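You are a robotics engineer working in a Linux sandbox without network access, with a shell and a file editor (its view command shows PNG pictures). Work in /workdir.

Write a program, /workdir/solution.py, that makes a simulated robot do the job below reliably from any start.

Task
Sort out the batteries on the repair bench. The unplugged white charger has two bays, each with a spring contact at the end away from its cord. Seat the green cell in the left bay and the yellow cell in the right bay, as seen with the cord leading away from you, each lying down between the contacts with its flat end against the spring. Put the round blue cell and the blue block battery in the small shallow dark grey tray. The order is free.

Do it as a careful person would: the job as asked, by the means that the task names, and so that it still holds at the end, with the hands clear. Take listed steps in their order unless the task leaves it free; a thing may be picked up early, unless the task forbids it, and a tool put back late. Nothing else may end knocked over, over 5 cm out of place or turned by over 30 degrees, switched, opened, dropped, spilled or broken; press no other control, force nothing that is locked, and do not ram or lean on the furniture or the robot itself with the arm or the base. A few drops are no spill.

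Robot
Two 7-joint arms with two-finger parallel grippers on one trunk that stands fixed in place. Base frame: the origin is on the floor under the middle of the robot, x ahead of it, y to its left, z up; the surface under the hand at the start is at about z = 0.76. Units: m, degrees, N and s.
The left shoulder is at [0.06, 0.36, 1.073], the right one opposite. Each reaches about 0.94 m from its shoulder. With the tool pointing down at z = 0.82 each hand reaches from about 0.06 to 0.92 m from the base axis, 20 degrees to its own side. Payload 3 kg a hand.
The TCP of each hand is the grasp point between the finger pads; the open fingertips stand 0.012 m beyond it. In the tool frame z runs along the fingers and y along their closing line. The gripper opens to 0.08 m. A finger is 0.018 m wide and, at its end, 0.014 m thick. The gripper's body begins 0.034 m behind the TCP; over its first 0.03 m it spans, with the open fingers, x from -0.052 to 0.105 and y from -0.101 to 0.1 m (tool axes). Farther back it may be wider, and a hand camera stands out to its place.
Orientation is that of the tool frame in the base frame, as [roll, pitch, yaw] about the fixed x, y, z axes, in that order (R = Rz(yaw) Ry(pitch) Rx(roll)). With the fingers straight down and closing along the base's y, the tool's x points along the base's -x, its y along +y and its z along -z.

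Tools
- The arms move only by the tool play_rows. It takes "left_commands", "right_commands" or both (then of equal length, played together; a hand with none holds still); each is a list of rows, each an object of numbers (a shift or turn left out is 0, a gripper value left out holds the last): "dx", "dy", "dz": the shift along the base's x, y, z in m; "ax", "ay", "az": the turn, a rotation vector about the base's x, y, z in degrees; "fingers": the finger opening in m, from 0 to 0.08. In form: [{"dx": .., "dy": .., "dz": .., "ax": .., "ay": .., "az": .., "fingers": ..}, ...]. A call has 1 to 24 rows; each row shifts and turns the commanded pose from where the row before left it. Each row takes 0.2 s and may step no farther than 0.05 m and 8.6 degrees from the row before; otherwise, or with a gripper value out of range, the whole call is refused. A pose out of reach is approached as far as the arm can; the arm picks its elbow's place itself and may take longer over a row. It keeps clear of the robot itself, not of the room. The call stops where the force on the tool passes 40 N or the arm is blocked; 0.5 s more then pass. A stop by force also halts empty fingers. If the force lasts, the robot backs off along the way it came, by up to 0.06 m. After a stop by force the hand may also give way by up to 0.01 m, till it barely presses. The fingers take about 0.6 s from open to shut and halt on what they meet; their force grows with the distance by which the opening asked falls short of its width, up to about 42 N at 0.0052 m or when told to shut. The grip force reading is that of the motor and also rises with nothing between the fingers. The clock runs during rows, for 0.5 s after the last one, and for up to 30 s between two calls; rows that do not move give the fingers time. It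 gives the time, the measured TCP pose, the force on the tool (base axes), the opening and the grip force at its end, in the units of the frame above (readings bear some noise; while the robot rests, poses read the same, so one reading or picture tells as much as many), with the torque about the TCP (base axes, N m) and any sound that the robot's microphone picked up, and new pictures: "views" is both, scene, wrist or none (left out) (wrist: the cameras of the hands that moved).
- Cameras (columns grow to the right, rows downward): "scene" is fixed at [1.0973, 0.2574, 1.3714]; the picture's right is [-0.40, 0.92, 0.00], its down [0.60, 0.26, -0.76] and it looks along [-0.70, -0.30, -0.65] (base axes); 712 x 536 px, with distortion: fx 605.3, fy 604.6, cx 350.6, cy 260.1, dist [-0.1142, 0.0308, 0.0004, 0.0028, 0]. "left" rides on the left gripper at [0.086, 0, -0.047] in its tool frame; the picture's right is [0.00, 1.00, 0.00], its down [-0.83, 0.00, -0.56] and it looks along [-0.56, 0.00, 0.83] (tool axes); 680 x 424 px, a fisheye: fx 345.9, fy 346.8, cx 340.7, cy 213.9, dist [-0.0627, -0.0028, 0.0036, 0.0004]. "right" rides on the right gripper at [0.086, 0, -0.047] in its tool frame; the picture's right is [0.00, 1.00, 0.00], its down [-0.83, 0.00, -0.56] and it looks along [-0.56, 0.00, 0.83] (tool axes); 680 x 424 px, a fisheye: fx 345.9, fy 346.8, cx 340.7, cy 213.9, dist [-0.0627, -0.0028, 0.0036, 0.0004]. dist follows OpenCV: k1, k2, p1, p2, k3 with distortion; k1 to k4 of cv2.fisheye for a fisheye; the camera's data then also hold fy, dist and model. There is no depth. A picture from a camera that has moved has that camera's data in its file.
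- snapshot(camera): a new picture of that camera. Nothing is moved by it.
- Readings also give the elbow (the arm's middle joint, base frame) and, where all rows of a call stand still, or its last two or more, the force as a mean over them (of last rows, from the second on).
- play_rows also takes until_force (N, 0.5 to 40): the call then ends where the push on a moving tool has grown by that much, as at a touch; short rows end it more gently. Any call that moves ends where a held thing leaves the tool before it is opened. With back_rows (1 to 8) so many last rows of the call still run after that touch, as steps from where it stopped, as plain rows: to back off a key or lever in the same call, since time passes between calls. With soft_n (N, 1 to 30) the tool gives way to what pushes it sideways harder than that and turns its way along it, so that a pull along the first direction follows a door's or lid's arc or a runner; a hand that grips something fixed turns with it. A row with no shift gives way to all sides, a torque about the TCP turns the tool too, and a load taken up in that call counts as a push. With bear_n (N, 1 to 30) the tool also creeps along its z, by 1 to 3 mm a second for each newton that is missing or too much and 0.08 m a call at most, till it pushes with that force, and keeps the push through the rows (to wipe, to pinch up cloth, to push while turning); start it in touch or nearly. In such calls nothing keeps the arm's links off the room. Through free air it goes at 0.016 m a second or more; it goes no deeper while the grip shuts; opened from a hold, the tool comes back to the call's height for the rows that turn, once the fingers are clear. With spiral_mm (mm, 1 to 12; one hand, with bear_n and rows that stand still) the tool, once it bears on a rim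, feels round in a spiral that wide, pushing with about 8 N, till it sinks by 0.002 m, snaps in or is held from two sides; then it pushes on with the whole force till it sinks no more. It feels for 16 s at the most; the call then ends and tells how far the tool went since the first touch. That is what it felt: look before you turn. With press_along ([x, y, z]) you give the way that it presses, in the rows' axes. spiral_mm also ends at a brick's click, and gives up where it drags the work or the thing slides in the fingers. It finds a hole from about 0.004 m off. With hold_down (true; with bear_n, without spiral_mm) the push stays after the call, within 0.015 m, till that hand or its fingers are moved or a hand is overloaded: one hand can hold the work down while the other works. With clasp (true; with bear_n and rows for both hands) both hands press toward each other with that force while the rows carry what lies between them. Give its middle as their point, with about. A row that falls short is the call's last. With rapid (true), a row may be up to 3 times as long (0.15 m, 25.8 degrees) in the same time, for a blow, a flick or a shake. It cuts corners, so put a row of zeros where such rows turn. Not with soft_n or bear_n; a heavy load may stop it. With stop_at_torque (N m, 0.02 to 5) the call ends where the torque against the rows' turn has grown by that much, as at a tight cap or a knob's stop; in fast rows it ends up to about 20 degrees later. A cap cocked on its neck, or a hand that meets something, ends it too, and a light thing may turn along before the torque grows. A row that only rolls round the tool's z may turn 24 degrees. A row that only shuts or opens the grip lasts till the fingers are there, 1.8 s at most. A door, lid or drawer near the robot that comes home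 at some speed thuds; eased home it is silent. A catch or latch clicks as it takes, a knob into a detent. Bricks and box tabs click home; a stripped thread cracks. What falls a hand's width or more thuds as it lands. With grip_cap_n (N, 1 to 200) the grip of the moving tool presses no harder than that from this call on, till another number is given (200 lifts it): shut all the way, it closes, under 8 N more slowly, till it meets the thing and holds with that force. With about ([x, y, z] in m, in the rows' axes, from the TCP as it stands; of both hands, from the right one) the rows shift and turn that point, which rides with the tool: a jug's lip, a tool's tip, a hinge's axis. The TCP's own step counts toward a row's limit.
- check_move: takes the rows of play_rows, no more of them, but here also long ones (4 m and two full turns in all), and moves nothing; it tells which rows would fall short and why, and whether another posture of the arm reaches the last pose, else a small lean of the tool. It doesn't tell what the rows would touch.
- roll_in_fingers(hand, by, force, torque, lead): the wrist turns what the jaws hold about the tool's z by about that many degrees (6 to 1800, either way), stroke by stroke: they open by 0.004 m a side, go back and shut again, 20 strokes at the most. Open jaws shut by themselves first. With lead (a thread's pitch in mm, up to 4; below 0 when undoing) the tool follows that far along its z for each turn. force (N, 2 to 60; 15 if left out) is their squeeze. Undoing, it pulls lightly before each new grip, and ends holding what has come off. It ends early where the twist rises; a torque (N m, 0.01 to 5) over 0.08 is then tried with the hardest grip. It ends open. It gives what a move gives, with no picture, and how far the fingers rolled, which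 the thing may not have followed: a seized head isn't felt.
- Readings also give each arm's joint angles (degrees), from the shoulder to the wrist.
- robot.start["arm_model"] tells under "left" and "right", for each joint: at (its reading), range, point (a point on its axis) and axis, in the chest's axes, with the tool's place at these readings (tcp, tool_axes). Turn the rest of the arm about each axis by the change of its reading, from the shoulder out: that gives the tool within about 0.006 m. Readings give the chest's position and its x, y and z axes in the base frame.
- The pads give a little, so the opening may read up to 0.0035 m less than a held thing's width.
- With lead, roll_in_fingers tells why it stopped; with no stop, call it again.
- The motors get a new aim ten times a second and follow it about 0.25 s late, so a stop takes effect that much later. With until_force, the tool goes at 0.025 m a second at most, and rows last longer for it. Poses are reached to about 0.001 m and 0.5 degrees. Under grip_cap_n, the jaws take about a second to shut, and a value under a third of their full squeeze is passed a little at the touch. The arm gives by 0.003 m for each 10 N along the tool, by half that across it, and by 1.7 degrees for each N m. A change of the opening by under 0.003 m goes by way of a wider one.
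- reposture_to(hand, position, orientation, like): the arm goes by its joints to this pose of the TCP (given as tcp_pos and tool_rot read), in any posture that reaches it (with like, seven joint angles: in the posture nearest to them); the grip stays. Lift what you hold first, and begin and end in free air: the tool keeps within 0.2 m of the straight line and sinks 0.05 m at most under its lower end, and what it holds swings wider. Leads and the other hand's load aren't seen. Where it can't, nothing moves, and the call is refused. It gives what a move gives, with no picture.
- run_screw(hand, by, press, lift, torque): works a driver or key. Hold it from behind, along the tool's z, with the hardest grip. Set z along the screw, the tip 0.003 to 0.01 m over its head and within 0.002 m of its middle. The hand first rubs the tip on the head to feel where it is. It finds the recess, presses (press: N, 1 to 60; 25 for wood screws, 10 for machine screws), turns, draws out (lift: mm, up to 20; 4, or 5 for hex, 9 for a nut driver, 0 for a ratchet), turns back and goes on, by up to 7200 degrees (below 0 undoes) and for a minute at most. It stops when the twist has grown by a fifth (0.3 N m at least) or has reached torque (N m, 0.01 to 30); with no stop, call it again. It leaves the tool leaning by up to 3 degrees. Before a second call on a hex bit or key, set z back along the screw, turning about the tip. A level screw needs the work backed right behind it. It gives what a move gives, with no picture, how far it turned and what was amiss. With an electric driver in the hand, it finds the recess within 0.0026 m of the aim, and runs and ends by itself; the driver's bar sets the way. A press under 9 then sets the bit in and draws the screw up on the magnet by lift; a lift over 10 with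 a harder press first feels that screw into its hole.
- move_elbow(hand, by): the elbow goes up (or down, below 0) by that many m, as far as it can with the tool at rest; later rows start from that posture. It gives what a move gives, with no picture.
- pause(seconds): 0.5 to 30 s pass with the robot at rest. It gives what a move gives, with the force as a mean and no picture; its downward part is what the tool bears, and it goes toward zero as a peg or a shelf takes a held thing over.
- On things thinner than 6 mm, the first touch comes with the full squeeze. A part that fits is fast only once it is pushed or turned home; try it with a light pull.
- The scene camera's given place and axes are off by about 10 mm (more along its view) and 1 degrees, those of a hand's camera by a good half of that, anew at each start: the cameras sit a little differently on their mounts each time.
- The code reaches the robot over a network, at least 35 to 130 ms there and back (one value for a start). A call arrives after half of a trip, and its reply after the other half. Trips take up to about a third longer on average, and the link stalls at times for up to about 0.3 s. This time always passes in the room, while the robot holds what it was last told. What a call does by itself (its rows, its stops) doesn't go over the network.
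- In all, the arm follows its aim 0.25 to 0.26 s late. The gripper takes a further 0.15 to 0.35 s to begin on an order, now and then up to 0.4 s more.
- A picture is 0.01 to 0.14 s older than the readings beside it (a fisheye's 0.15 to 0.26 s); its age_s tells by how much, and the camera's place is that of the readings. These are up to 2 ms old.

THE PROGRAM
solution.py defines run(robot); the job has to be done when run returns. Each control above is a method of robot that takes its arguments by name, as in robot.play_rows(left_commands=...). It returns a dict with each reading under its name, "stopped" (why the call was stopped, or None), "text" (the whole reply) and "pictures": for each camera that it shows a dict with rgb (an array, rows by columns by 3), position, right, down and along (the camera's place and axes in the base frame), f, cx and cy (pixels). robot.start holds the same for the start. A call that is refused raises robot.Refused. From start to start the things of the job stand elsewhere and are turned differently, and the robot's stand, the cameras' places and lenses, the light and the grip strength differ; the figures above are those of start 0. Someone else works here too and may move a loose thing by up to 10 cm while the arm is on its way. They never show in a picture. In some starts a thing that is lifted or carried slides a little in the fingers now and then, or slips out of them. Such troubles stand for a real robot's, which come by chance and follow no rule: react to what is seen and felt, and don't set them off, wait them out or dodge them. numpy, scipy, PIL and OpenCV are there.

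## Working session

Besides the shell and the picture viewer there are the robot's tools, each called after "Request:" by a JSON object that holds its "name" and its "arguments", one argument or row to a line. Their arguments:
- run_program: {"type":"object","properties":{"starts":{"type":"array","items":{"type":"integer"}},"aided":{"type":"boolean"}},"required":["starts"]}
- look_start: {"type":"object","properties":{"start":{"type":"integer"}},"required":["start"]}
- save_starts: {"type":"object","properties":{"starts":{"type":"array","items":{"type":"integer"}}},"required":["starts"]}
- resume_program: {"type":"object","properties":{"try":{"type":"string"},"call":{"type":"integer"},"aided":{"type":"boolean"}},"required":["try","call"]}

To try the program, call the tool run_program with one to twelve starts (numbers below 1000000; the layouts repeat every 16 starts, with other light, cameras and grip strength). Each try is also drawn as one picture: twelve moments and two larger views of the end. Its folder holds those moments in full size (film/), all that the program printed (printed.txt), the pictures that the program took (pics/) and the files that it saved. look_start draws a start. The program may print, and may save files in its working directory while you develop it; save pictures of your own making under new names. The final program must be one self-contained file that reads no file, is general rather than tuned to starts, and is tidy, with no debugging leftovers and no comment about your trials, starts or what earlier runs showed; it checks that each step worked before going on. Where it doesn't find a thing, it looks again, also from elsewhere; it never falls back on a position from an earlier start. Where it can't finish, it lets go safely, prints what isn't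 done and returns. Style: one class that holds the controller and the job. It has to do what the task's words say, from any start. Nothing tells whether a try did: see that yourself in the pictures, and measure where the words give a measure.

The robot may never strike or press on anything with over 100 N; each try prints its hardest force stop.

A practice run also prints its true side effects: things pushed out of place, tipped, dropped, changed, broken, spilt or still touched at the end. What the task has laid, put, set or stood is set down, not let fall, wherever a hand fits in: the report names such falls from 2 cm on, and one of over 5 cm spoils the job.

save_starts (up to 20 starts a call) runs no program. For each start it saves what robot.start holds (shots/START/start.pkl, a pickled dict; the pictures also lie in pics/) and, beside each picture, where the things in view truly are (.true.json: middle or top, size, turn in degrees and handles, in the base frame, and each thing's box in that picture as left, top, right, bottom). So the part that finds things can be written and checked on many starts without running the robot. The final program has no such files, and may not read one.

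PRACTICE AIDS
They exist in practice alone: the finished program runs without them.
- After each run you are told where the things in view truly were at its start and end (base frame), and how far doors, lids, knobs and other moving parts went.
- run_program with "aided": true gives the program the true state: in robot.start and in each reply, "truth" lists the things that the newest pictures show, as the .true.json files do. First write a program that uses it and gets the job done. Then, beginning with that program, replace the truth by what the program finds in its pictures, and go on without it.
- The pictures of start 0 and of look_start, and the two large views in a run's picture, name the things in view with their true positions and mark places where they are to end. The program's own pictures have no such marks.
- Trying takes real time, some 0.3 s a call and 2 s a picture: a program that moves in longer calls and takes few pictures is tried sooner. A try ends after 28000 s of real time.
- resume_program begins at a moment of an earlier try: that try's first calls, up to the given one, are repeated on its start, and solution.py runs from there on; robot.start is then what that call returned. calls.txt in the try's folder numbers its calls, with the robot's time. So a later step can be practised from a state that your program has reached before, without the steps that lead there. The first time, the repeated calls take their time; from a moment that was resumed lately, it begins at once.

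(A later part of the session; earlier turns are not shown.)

```bash
cd /workdir && cat tab.py mont.py && python tab.py 0 1 2 3 4 5 6 7 8 9 10 11 12 13 14 15 && ls shots/0 shots/0/pics && cat shots/0/pics/*scene*.true.json | head -120
```

```text
import json,pickle,sys,glob
for s in map(int,sys.argv[1:]):
    d=pickle.load(open(f'shots/{s}/start.pkl','rb'))
    T=json.load(open(f'shots/{s}/pics/000_scene.true.json'))['things']
    print('==',s,'L',d['left_tcp_pos'],d['left_tool_rot'],'R',d['right_tcp_pos'],d['right_tool_rot'],'chest',d['chest position'],'cam',d['pictures']['scene']['position'],[ (p['rgb'].shape,p['f']) for p in d['pictures'].values()])
    for t in T:
        if t['name'] in('rechargeable cell','block battery','battery charger') or (t['name']=='cell tray' and 'centre' in t):
            print('   ',t['name'][:12].ljust(12),t['centre'],t['size'],t['yaw'],t['tilt'],t['foot_top_z'],t.get('box'))
    print('    others',sorted({t['name'] for t in T}-{'rechargeable cell','block battery','battery charger','cell tray','left charger bay','right charger bay','left spring contact','right spring contact'}))
import sys
from PIL import Image
out=sys.argv[1]; cols=int(sys.argv[2]); sc=float(sys.argv[3]); crop=None if sys.argv[4]=='-' else tuple(map(int,sys.argv[4].split(',')))
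ims=[Image.open(f).convert('RGB') for f in sys.argv[5:]]
if crop: ims=[i.crop(crop) for i in ims]
ims=[i.resize((int(i.width*sc),int(i.height*sc)),Image.BICUBIC) for i in ims]
w=max(i.width for i in ims);h=max(i.height for i in ims)
M=Image.new('RGB',(w*cols,h*((len(ims)+cols-1)//cols)))
for k,i in enumerate(ims): M.paste(i,((k%cols)*w,(k//cols)*h))
M.save(out)
== 0 L [0.5047, 0.2828, 1.0081] [-180.0, 0.0, -180.0] R [0.6473, -0.2527, 1.0045] [-180.0, 0.0, 180.0] chest [-0.0, -0.0, 1.0728] cam [1.0973 0.2574 1.3714] [((536, 712, 3), 605.3), ((424, 680, 3), 345.9), ((424, 680, 3), 345.9)]
    rechargeable [0.717, 0.187, 0.767] [0.014, 0.05, 0.014] -129.0 0 [0.76, 0.774] [395, 446, 438, 475]
    rechargeable [0.71, -0.18, 0.767] [0.014, 0.05, 0.014] -90.0 0 [0.76, 0.774] [137, 336, 168, 369]
    rechargeable [0.632, -0.185, 0.767] [0.014, 0.05, 0.014] 111.0 0 [0.76, 0.774] [175, 297, 193, 329]
    block batter [0.654, 0.119, 0.784] [0.026, 0.018, 0.048] -179.0 0 [0.76, 0.808] [371, 370, 392, 413]
    cell tray    [0.477, 0.128, 0.766] [0.1, 0.07, 0.012] -35.0 0 [0.76, 0.772] [390, 279, 475, 338]
    battery char [0.78, -0.05, 0.779] [0.115, 0.13, 0.038] -90.0 0 [0.76, 0.797] [130, 367, 276, 496]
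    others ['lead drawer', 'lesson disc', 'music disc', 'pliers', 'tool drawer']
== 1 L [0.5267, 0.1321, 1.0627] [180.0, 0.0, 180.0] R [0.5555, -0.2998, 1.0573] [180.0, 0.0, -180.0] chest [0.0, -0.0001, 1.0729] cam [0.8633 0.3614 1.4874] [((536, 712, 3), 532.4), ((424, 680, 3), 345.9), ((424, 680, 3), 345.9)]
    rechargeable [0.697, 0.184, 0.767] [0.014, 0.05, 0.014] -149.0 0 [0.76, 0.774] [353, 445, 389, 467]
    rechargeable [0.71, -0.18, 0.767] [0.014, 0.05, 0.014] -90.0 0 [0.76, 0.774] [209, 286, 237, 307]
    rechargeable [0.635, -0.161, 0.767] [0.014, 0.05, 0.014] 4.0 0 [0.76, 0.774] [253, 269, 277, 291]
    block batter [0.473, 0.103, 0.784] [0.026, 0.018, 0.048] 120.0 0 [0.76, 0.808] [433, 308, 454, 336]
    cell tray    [0.541, -0.232, 0.766] [0.1, 0.07, 0.012] 45.0 0 [0.76, 0.772] [262, 209, 308, 254]
    battery char [0.78, -0.05, 0.779] [0.115, 0.13, 0.038] -90.0 0 [0.76, 0.797] [172, 322, 284, 428]
    others ['lead drawer']
== 2 L [0.4468, 0.2665, 1.0419] [-180.0, 0.0, -180.0] R [0.6174, -0.1526, 1.0359] [180.0, 0.0, 180.0] chest [-0.0001, -0.0001, 1.0729] cam [1.1446 0.2032 1.4182] [((536, 712, 3), 658.0), ((424, 680, 3), 345.9), ((424, 680, 3), 345.9)]
    rechargeable [0.706, 0.219, 0.767] [0.014, 0.05, 0.014] 161.0 0 [0.76, 0.774] [427, 424, 472, 455]
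    rechargeable [0.691, -0.127, 0.767] [0.014, 0.05, 0.014] -32.0 0 [0.76, 0.774] [152, 361, 183, 392]
    rechargeable [0.61, -0.13, 0.767] [0.014, 0.05, 0.014] -90.0 0 [0.76, 0.774] [179, 312, 202, 344]
    block batter [0.458, 0.339, 0.784] [0.026, 0.018, 0.048] -114.0 0 [0.76, 0.808] [546, 272, 574, 310]
    cell tray    [0.598, 0.162, 0.766] [0.1, 0.07, 0.012] 104.0 0 [0.76, 0.772] [372, 334, 457, 384]
    battery char [0.78, 0.0, 0.779] [0.115, 0.13, 0.038] -90.0 0 [0.76, 0.797] [167, 395, 307, 525]
    others ['lesson disc', 'music disc', 'tool drawer']
== 3 L [0.5472, 0.2887, 1.0502] [180.0, 0.0, -180.0] R [0.5085, -0.124, 1.0488] [-180.0, 0.0, 180.0] chest [0.0, -0.0, 1.0729] cam [1.0253 0.2626 1.3887] [((536, 712, 3), 575.8), ((424, 680, 3), 345.9), ((424, 680, 3), 345.9)]
    rechargeable [0.666, 0.228, 0.767] [0.014, 0.05, 0.014] 134.0 0 [0.76, 0.774] [394, 425, 424, 464]
    rechargeable [0.644, -0.06, 0.767] [0.014, 0.05, 0.014] 47.0 0 [0.76, 0.774] [188, 356, 224, 378]
    rechargeable [0.572, -0.067, 0.767] [0.014, 0.05, 0.014] -92.0 0 [0.76, 0.774] [214, 314, 239, 344]
    block batter [0.415, 0.165, 0.784] [0.026, 0.018, 0.048] -131.0 0 [0.76, 0.808] [400, 270, 420, 303]
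    cell tray    [0.457, -0.024, 0.766] [0.1, 0.07, 0.012] -110.0 0 [0.76, 0.772] [247, 257, 322, 312]
    battery char [0.73, 0.05, 0.779] [0.115, 0.13, 0.038] -90.0 0 [0.76, 0.797] [183, 384, 316, 508]
    others ['open pedal shell', 'pedal circuit board', 'tool drawer']
== 4 L [0.5103, 0.186, 1.0155] [-180.0, 0.0, 179.9] R [0.5415, -0.2861, 1.0207] [-180.0, 0.0, -180.0] chest [0.0001, 0.0, 1.073] cam [0.5778 0.7066 1.3195] [((536, 712, 3), 605.2), ((424, 680, 3), 345.9), ((424, 680, 3), 345.9)]
    rechargeable [0.644, 0.196, 0.767] [0.014, 0.05, 0.014] 17.0 0 [0.76, 0.774] [212, 388, 236, 424]
    rechargeable [0.66, -0.18, 0.767] [0.014, 0.05, 0.014] -90.0 0 [0.76, 0.774] [194, 237, 224, 248]
    rechargeable [0.594, -0.162, 0.767] [0.014, 0.05, 0.014] 94.0 0 [0.76, 0.774] [233, 237, 263, 250]
    block batter [0.675, 0.284, 0.784] [0.026, 0.018, 0.048] -173.0 0 [0.76, 0.808] [179, 440, 211, 482]
    cell tray    [0.419, -0.01, 0.766] [0.1, 0.07, 0.012] 85.0 0 [0.76, 0.772] [343, 262, 396, 309]
    battery char [0.73, -0.05, 0.779] [0.115, 0.13, 0.038] -90.0 0 [0.76, 0.797] [113, 258, 206, 323]
    others ['lead drawer', 'lesson disc', 'open pedal shell', 'pedal circuit board', 'tool drawer']
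== 5 L [0.5599, 0.3308, 1.0435] [180.0, 0.0, -180.0] R [0.6473, -0.1166, 1.0335] [-180.0, 0.0, -180.0] chest [-0.0, 0.0001, 1.0728] cam [1.1759 0.1507 1.3936] [((536, 712, 3), 602.2), ((424, 680, 3), 345.9), ((424, 680, 3), 345.9)]
    rechargeable [0.743, 0.175, 0.767] [0.014, 0.05, 0.014] 107.0 0 [0.76, 0.774] [396, 392, 418, 430]
    rechargeable [0.76, -0.08, 0.767] [0.014, 0.05, 0.014] -90.0 0 [0.76, 0.774] [190, 388, 212, 427]
    rechargeable [0.692, -0.063, 0.767] [0.014, 0.05, 0.014] -174.0 0 [0.76, 0.774] [207, 359, 245, 371]
    block batter [0.731, 0.281, 0.784] [0.026, 0.018, 0.048] 40.0 0 [0.76, 0.808] [480, 380, 510, 420]
    cell tray    [0.574, 0.216, 0.766] [0.1, 0.07, 0.012] -172.0 0 [0.76, 0.772] [408, 285, 469, 342]
    battery char [0.83, 0.05, 0.779] [0.115, 0.13, 0.038] -90.0 0 [0.76, 0.797] [232, 408, 350, 526]
    others ['lead drawer', 'lesson disc', 'music disc', 'tool drawer']
== 6 L [0.6065, 0.26, 1.0558] [-180.0, 0.0, -180.0] R [0.6399, -0.2798, 0.9892] [180.0, 0.0, -180.0] chest [0.0001, -0.0001, 1.0729] cam [0.9562 0.2504 1.5028] [((536, 712, 3), 573.5), ((424, 680, 3), 345.9), ((424, 680, 3), 345.9)]
    rechargeable [0.648, 0.163, 0.767] [0.014, 0.05, 0.014] -54.0 0 [0.76, 0.774] [422, 368, 436, 405]
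    rechargeable [0.645, -0.177, 0.767] [0.014, 0.05, 0.014] -156.0 0 [0.76, 0.774] [225, 262, 257, 276]
    rechargeable [0.562, -0.163, 0.767] [0.014, 0.05, 0.014] -38.0 0 [0.76, 0.774] [273, 225, 289, 252]
    block batter [0.771, 0.171, 0.784] [0.026, 0.018, 0.048] -159.0 0 [0.76, 0.808] [377, 445, 395, 477]
    battery char [0.73, -0.05, 0.779] [0.115, 0.13, 0.038] -90.0 0 [0.76, 0.797] [208, 295, 329, 409]
    cell tray    [0.555, 0.028, 0.766] [0.1, 0.07, 0.012] -86.0 0 [0.76, 0.772] [344, 262, 422, 325]
    others ['lesson disc', 'music disc', 'open pedal shell', 'pedal circuit board', 'pliers']
== 7 L [0.5392, 0.2496, 1.026] [-180.0, 0.0, -180.0] R [0.6576, -0.2213, 1.036] [-180.0, 0.0, 180.0] chest [-0.0002, -0.0001, 1.0729] cam [ 1.0469 -0.0176  1.4756] [((536, 712, 3), 654.6), ((424, 680, 3), 345.9), ((424, 680, 3), 345.9)]
    rechargeable [0.676, 0.163, 0.767] [0.014, 0.05, 0.014] -96.0 0 [0.76, 0.774] [479, 380, 495, 420]
    rechargeable [0.679, -0.124, 0.767] [0.014, 0.05, 0.014] -38.0 0 [0.76, 0.774] [236, 403, 273, 432]
    rechargeable [0.56, -0.13, 0.767] [0.014, 0.05, 0.014] -90.0 0 [0.76, 0.774] [247, 319, 258, 354]
    block batter [0.557, 0.318, 0.784] [0.026, 0.018, 0.048] 174.0 0 [0.76, 0.808] [573, 290, 597, 325]
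    cell tray    [0.572, 0.046, 0.766] [0.1, 0.07, 0.012] -136.0 0 [0.76, 0.772] [341, 300, 430, 375]
    battery char [0.73, 0.0, 0.779] [0.115, 0.13, 0.038] -90.0 0 [0.76, 0.797] [308, 393, 415, 508]
    others ['battery charger cord', 'lesson disc', 'music disc', 'open pedal shell', 'pedal circuit board']
== 8 L [0.5412, 0.291, 1.0562] [180.0, 0.0, -180.0] R [0.6347, -0.2822, 0.9857] [-180.0, 0.0, 180.0] chest [0.0, 0.0, 1.0731] cam [1.2347 0.1169 1.3143] [((536, 712, 3), 622.2), ((424, 680, 3), 345.9), ((424, 680, 3), 345.9)]
    rechargeable [0.777, 0.216, 0.767] [0.014, 0.05, 0.014] 95.0 0 [0.76, 0.774] [488, 418, 508, 460]
    rechargeable [0.764, -0.148, 0.767] [0.014, 0.05, 0.014] -99.0 0 [0.76, 0.774] [170, 366, 202, 401]
    rechargeable [0.66, -0.13, 0.767] [0.014, 0.05, 0.014] -90.0 0 [0.76, 0.774] [217, 313, 239, 345]
    block batter [0.488, 0.089, 0.784] [0.026, 0.018, 0.048] 60.0 0 [0.76, 0.808] [396, 248, 419, 283]
    cell tray    [0.522, 0.178, 0.766] [0.1, 0.07, 0.012] -133.0 0 [0.76, 0.772] [426, 268, 509, 324]
    battery char [0.83, 0.0, 0.779] [0.115, 0.13, 0.038] -90.0 0 [0.76, 0.797] [223, 385, 357, 509]
    others ['lead drawer', 'lesson disc', 'music disc', 'string packet', 'tool drawer']
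== 9 L [0.5392, 0.2014, 1.0016] [-180.0, 0.0, 180.0] R [0.5657, -0.1904, 1.0213] [180.0, 0.0, -180.0] chest [-0.0001, 0.0002, 1.0729] cam [1.0618 0.3181 1.3058] [((536, 712, 3), 601.8), ((424, 680, 3), 345.9), ((424, 680, 3), 345.9)]
    rechargeable [0.677, 0.165, 0.767] [0.014, 0.05, 0.014] -40.0 0 [0.76, 0.774] [379, 446, 410, 489]
    rechargeable [0.673, -0.105, 0.767] [0.014, 0.05, 0.014] 39.0 0 [0.76, 0.774] [181, 365, 222, 381]
    rechargeable [0.593, -0.122, 0.767] [0.014, 0.05, 0.014] 121.0 0 [0.76, 0.774] [223, 317, 239, 348]
    block batter [0.747, 0.125, 0.784] [0.026, 0.018, 0.048] -117.0 0 [0.76, 0.808] [313, 466, 341, 517]
    cell tray    [0.395, 0.033, 0.766] [0.1, 0.07, 0.012] 107.0 0 [0.76, 0.772] [361, 270, 435, 312]
    battery char [0.73, 0.0, 0.779] [0.115, 0.13, 0.038] -90.0 0 [0.76, 0.797] [160, 375, 314, 507]
    others ['lesson disc', 'music disc', 'open pedal shell', 'pedal circuit board']
== 10 L [0.6259, 0.2625, 1.0221] [-180.0, 0.0, -180.0] R [0.5396, -0.2225, 1.0857] [-180.0, 0.0, 180.0] chest [0.0, -0.0002, 1.0729] cam [0.998  0.1201 1.557 ] [((536, 712, 3), 537.6), ((424, 680, 3), 345.9), ((424, 680, 3), 345.9)]
    rechargeable [0.767, 0.17, 0.767] [0.014, 0.05, 0.014] 116.0 0 [0.76, 0.774] [412, 423, 430, 458]
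    rechargeable [0.785, -0.104, 0.767] [0.014, 0.05, 0.014] 156.0 0 [0.76, 0.774] [226, 395, 255, 421]
    rechargeable [0.689, -0.124, 0.767] [0.014, 0.05, 0.014] 38.0 0 [0.76, 0.774] [233, 339, 264, 359]
    block batter [0.748, 0.283, 0.784] [0.026, 0.018, 0.048] 65.0 0 [0.76, 0.808] [488, 428, 516, 456]
    cell tray    [0.509, -0.021, 0.766] [0.1, 0.07, 0.012] -151.0 0 [0.76, 0.772] [313, 242, 365, 299]
    battery char [0.83, 0.0, 0.779] [0.115, 0.13, 0.038] -90.0 0 [0.76, 0.797] [244, 401, 347, 510]
    others ['open pedal shell', 'pedal circuit board', 'pliers', 'tool drawer']
== 11 L [0.5444, 0.1238, 0.9941] [-180.0, 0.0, 180.0] R [0.5088, -0.2656, 1.0767] [180.0, 0.0, -180.0] chest [-0.0002, 0.0, 1.073] cam [ 0.1432 -0.5973  1.368 ] [((536, 712, 3), 658.0), ((424, 680, 3), 345.9), ((424, 680, 3), 345.9)]
    rechargeable [0.718, 0.099, 0.767] [0.014, 0.05, 0.014] -20.0 0 [0.76, 0.774] [420, 275, 436, 297]
    rechargeable [0.71, -0.18, 0.767] [0.014, 0.05, 0.014] -90.0 0 [0.76, 0.774] [529, 378, 562, 401]
    rechargeable [0.64, -0.165, 0.767] [0.014, 0.05, 0.014] 62.0 0 [0.76, 0.774] [479, 395, 519, 407]
    block batter [0.496, 0.065, 0.784] [0.026, 0.018, 0.048] 18.0 0 [0.76, 0.808] [307, 311, 327, 348]
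    cell tray    [0.439, -0.059, 0.766] [0.1, 0.07, 0.012] 119.0 0 [0.76, 0.772] [277, 372, 370, 438]
    battery char [0.78, -0.05, 0.779] [0.115, 0.13, 0.038] -90.0 0 [0.76, 0.797] [462, 285, 576, 358]
    others ['pedal circuit board', 'tool drawer']
== 12 L [0.6267, 0.1467, 1.0808] [-180.0, 0.0, -180.0] R [0.4553, -0.2889, 1.0616] [-180.0, 0.0, -180.0] chest [0.0001, -0.0001, 1.073] cam [ 0.9754 -0.3447  1.4991] [((536, 712, 3), 609.1), ((424, 680, 3), 345.9), ((424, 680, 3), 345.9)]
    rechargeable [0.748, 0.162, 0.767] [0.014, 0.05, 0.014] 75.0 0 [0.76, 0.774] [518, 265, 544, 297]
    rechargeable [0.754, -0.196, 0.767] [0.014, 0.05, 0.014] 104.0 0 [0.76, 0.774] [315, 416, 353, 448]
    rechargeable [0.699, -0.191, 0.767] [0.014, 0.05, 0.014] 19.0 0 [0.76, 0.774] [295, 379, 325, 415]
    block batter [0.744, 0.208, 0.784] [0.026, 0.018, 0.048] 9.0 0 [0.76, 0.808] [539, 240, 567, 273]
    cell tray    [0.498, -0.215, 0.766] [0.1, 0.07, 0.012] 43.0 0 [0.76, 0.772] [174, 274, 255, 327]
    battery char [0.83, -0.05, 0.779] [0.115, 0.13, 0.038] -90.0 0 [0.76, 0.797] [396, 344, 533, 478]
    others []
== 13 L [0.5886, 0.3447, 0.9977] [180.0, 0.0, 180.0] R [0.4909, -0.1647, 1.0281] [180.0, 0.0, -180.0] chest [0.0, 0.0001, 1.0729] cam [ 0.9903 -0.3155  1.3343] [((536, 712, 3), 565.9), ((424, 680, 3), 345.9), ((424, 680, 3), 345.9)]
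    rechargeable [0.659, 0.243, 0.767] [0.014, 0.05, 0.014] -150.0 0 [0.76, 0.774] [490, 303, 505, 331]
    rechargeable [0.665, -0.109, 0.767] [0.014, 0.05, 0.014] -92.0 0 [0.76, 0.774] [281, 433, 314, 472]
    rechargeable [0.582, -0.112, 0.767] [0.014, 0.05, 0.014] 41.0 0 [0.76, 0.774] [244, 388, 267, 426]
    block batter [0.518, 0.299, 0.784] [0.026, 0.018, 0.048] -21.0 0 [0.76, 0.808] [444, 232, 463, 265]
    cell tray    [0.408, 0.183, 0.766] [0.1, 0.07, 0.012] 109.0 0 [0.76, 0.772] [320, 227, 387, 274]
    battery char [0.73, 0.0, 0.779] [0.115, 0.13, 0.038] -90.0 0 [0.76, 0.797] [335, 375, 485, 511]
    others ['open pedal shell', 'pedal circuit board', 'pliers', 'solder reel', 'tool drawer']
== 14 L [0.5695, 0.3326, 1.0242] [-180.0, 0.0, 180.0] R [0.5514, -0.1226, 1.0587] [180.0, 0.0, 180.0] chest [0.0, -0.0001, 1.0728] cam [0.9824 0.3646 1.5693] [((536, 712, 3), 613.0), ((424, 680, 3), 345.9), ((424, 680, 3), 345.9)]
    rechargeable [0.74, 0.151, 0.767] [0.014, 0.05, 0.014] 158.0 0 [0.76, 0.774] [307, 422, 335, 455]
    rechargeable [0.746, -0.07, 0.767] [0.014, 0.05, 0.014] -122.0 0 [0.76, 0.774] [176, 354, 210, 375]
    rechargeable [0.683, -0.068, 0.767] [0.014, 0.05, 0.014] -91.0 0 [0.76, 0.774] [207, 318, 234, 348]
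    block batter [0.609, 0.424, 0.784] [0.026, 0.018, 0.048] 161.0 0 [0.76, 0.808] [537, 438, 568, 471]
    cell tray    [0.511, 0.034, 0.766] [0.1, 0.07, 0.012] 1.0 0 [0.76, 0.772] [304, 251, 373, 315]
    battery char [0.83, 0.05, 0.779] [0.115, 0.13, 0.038] -90.0 0 [0.76, 0.797] [154, 392, 284, 520]
    others ['tool drawer']
== 15 L [0.4612, 0.2273, 0.989] [180.0, 0.0, -180.0] R [0.4739, -0.2165, 0.9999] [180.0, 0.0, -180.0] chest [-0.0003, 0.0002, 1.0732] cam [1.1193 0.3961 1.3422] [((536, 712, 3), 657.4), ((424, 680, 3), 345.9), ((424, 680, 3), 345.9)]
    rechargeable [0.694, 0.138, 0.767] [0.014, 0.05, 0.014] -61.0 0 [0.76, 0.774] [307, 392, 321, 432]
    rechargeable [0.71, -0.08, 0.767] [0.014, 0.05, 0.014] -90.0 0 [0.76, 0.774] [139, 348, 172, 381]
    rechargeable [0.638, -0.076, 0.767] [0.014, 0.05, 0.014] -100.0 0 [0.76, 0.774] [175, 317, 208, 345]
    block batter [0.611, 0.402, 0.784] [0.026, 0.018, 0.048] 19.0 0 [0.76, 0.808] [549, 403, 575, 448]
    cell tray    [0.524, -0.086, 0.766] [0.1, 0.07, 0.012] 73.0 0 [0.76, 0.772] [194, 257, 273, 309]
    battery char [0.78, 0.05, 0.779] [0.115, 0.13, 0.038] -90.0 0 [0.76, 0.797] [130, 376, 283, 505]
    others ['lead drawer', 'tool drawer']
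shots/0:
pics
start.pkl

shots/0/pics:
000_left.json
000_left.png
000_left.true.json
000_right.json
000_right.png
000_right.true.json
000_scene.json
000_scene.png
000_scene.true.json
{"time_s": 0.0, "things": [{"name": "rechargeable cell", "centre": [0.717, 0.187, 0.767], "size": [0.014, 0.05, 0.014], "yaw": -129.0, "tilt": 0, "foot_top_z": [0.76, 0.774], "box": [395, 446, 438, 475]}, {"name": "left charger bay", "top": [0.758, -0.025, 0.786], "size": [0.019, 0.054], "yaw": -90.0}, {"name": "rechargeable cell", "centre": [0.71, -0.18, 0.767], "size": [0.014, 0.05, 0.014], "yaw": -90.0, "tilt": 0, "foot_top_z": [0.76, 0.774], "box": [137, 336, 168, 369]}, {"name": "right charger bay", "top": [0.758, -0.075, 0.786], "size": [0.019, 0.054], "yaw": -90.0}, {"name": "rechargeable cell", "centre": [0.632, -0.185, 0.767], "size": [0.014, 0.05, 0.014], "yaw": 111.0, "tilt": 0, "foot_top_z": [0.76, 0.774], "box": [175, 297, 193, 329]}, {"name": "cell tray", "top": [0.477, 0.128, 0.764], "size": [0.094, 0.064], "yaw": -35.0}, {"name": "block battery", "centre": [0.654, 0.119, 0.784], "size": [0.026, 0.018, 0.048], "yaw": -179.0, "tilt": 0, "foot_top_z": [0.76, 0.808], "box": [371, 370, 392, 413]}, {"name": "right spring contact", "centre": [0.733, -0.075, 0.793], "moves": "slides", "axis": [-1.0, 0.0, 0.0], "now": -0.0, "shut_open": [0.0, 0.005], "box": [202, 372, 212, 386]}, {"name": "cell tray", "centre": [0.477, 0.128, 0.766], "size": [0.1, 0.07, 0.012], "yaw": -35.0, "tilt": 0, "foot_top_z": [0.76, 0.772], "box": [390, 279, 475, 338]}, {"name": "left spring contact", "centre": [0.733, -0.025, 0.793], "moves": "slides", "axis": [-1.0, 0.0, 0.0], "now": -0.0, "shut_open": [0.0, 0.005], "box": [238, 386, 247, 400]}, {"name": "battery charger", "centre": [0.78, -0.05, 0.779], "size":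 [0.115, 0.13, 0.038], "yaw": -90.0, "tilt": 0, "foot_top_z": [0.76, 0.797], "box": [130, 367, 276, 496]}, {"name": "lesson disc", "centre": [0.895, -0.395, 0.761], "size": [0.12, 0.12, 0.001], "yaw": -50.0, "tilt": 0, "foot_top_z": [0.76, 0.761]}, {"name": "music disc", "centre": [0.95, -0.265, 0.761], "size": [0.12, 0.12, 0.001], "yaw": -90.0, "tilt": 0, "foot_top_z": [0.76, 0.761], "box": [-18, 431, 24, 516]}, {"name": "tool drawer", "centre": [0.58, 0.285, 0.623], "handles": [[0.382, 0.285, 0.66]], "moves": "slides", "axis": [-1.0, 0.0, 0.0], "now": 0.0, "shut_open": [0.0, 0.32]}, {"name": "lead drawer", "centre": [0.58, -0.385, 0.623], "handles": [[0.382, -0.385, 0.66]], "moves": "slides", "axis": [-1.0, 0.0, 0.0], "now": 0.0, "shut_open": [0.0, 0.32]}, {"name": "pliers", "centre": [0.774, 0.525, 0.768], "size": [0.173, 0.04, 0.016], "yaw": -62.0, "tilt": 1, "foot_top_z": [0.758, 0.777], "handles": [[0.762, 0.565, 0.767]]}]}
```

View /workdir/start0/pics/000_scene.png

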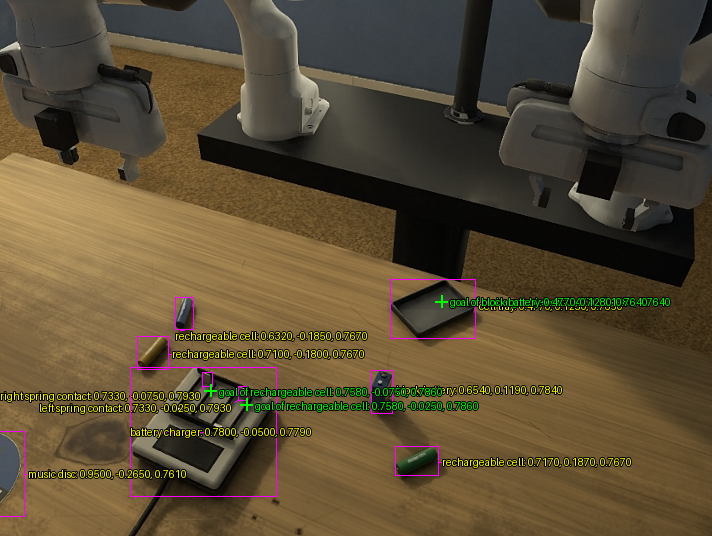

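```bash
cd /workdir && ls runs/* runs/004_start0/pics && python mont.py v/a.png 2 1 - shots/0/pics/000_left.png shots/0/pics/000_right.png shots/18/pics/000_left.png shots/12/pics/000_right.png
```

```text
runs/002_start0:
calls.txt
film
film.png
log.pkl
pics
printed.txt
solution.py

runs/003_start0:
calls.txt
film
film.png
log.pkl
pics
printed.txt
solution.py

runs/004_start0:
calls.txt
film
film.png
log.pkl
pics
printed.txt
solution.py

runs/004_start0/pics:
000_left.json
000_left.png
000_right.json
000_right.png
000_scene.json
000_scene.png
003_scene.json
003_scene.png
004_right.json
004_right.png
008_right.json
008_right.png
012_right.json
012_right.png
017_right.json
017_right.png
022_right.json
022_right.png
036_right.json
036_right.png
037_scene.json
037_scene.png
041_right.json
041_right.png
045_right.json
045_right.png

runs/005_start0:
calls.txt
film
film.png
log.pkl
pics
printed.txt
solution.py
```

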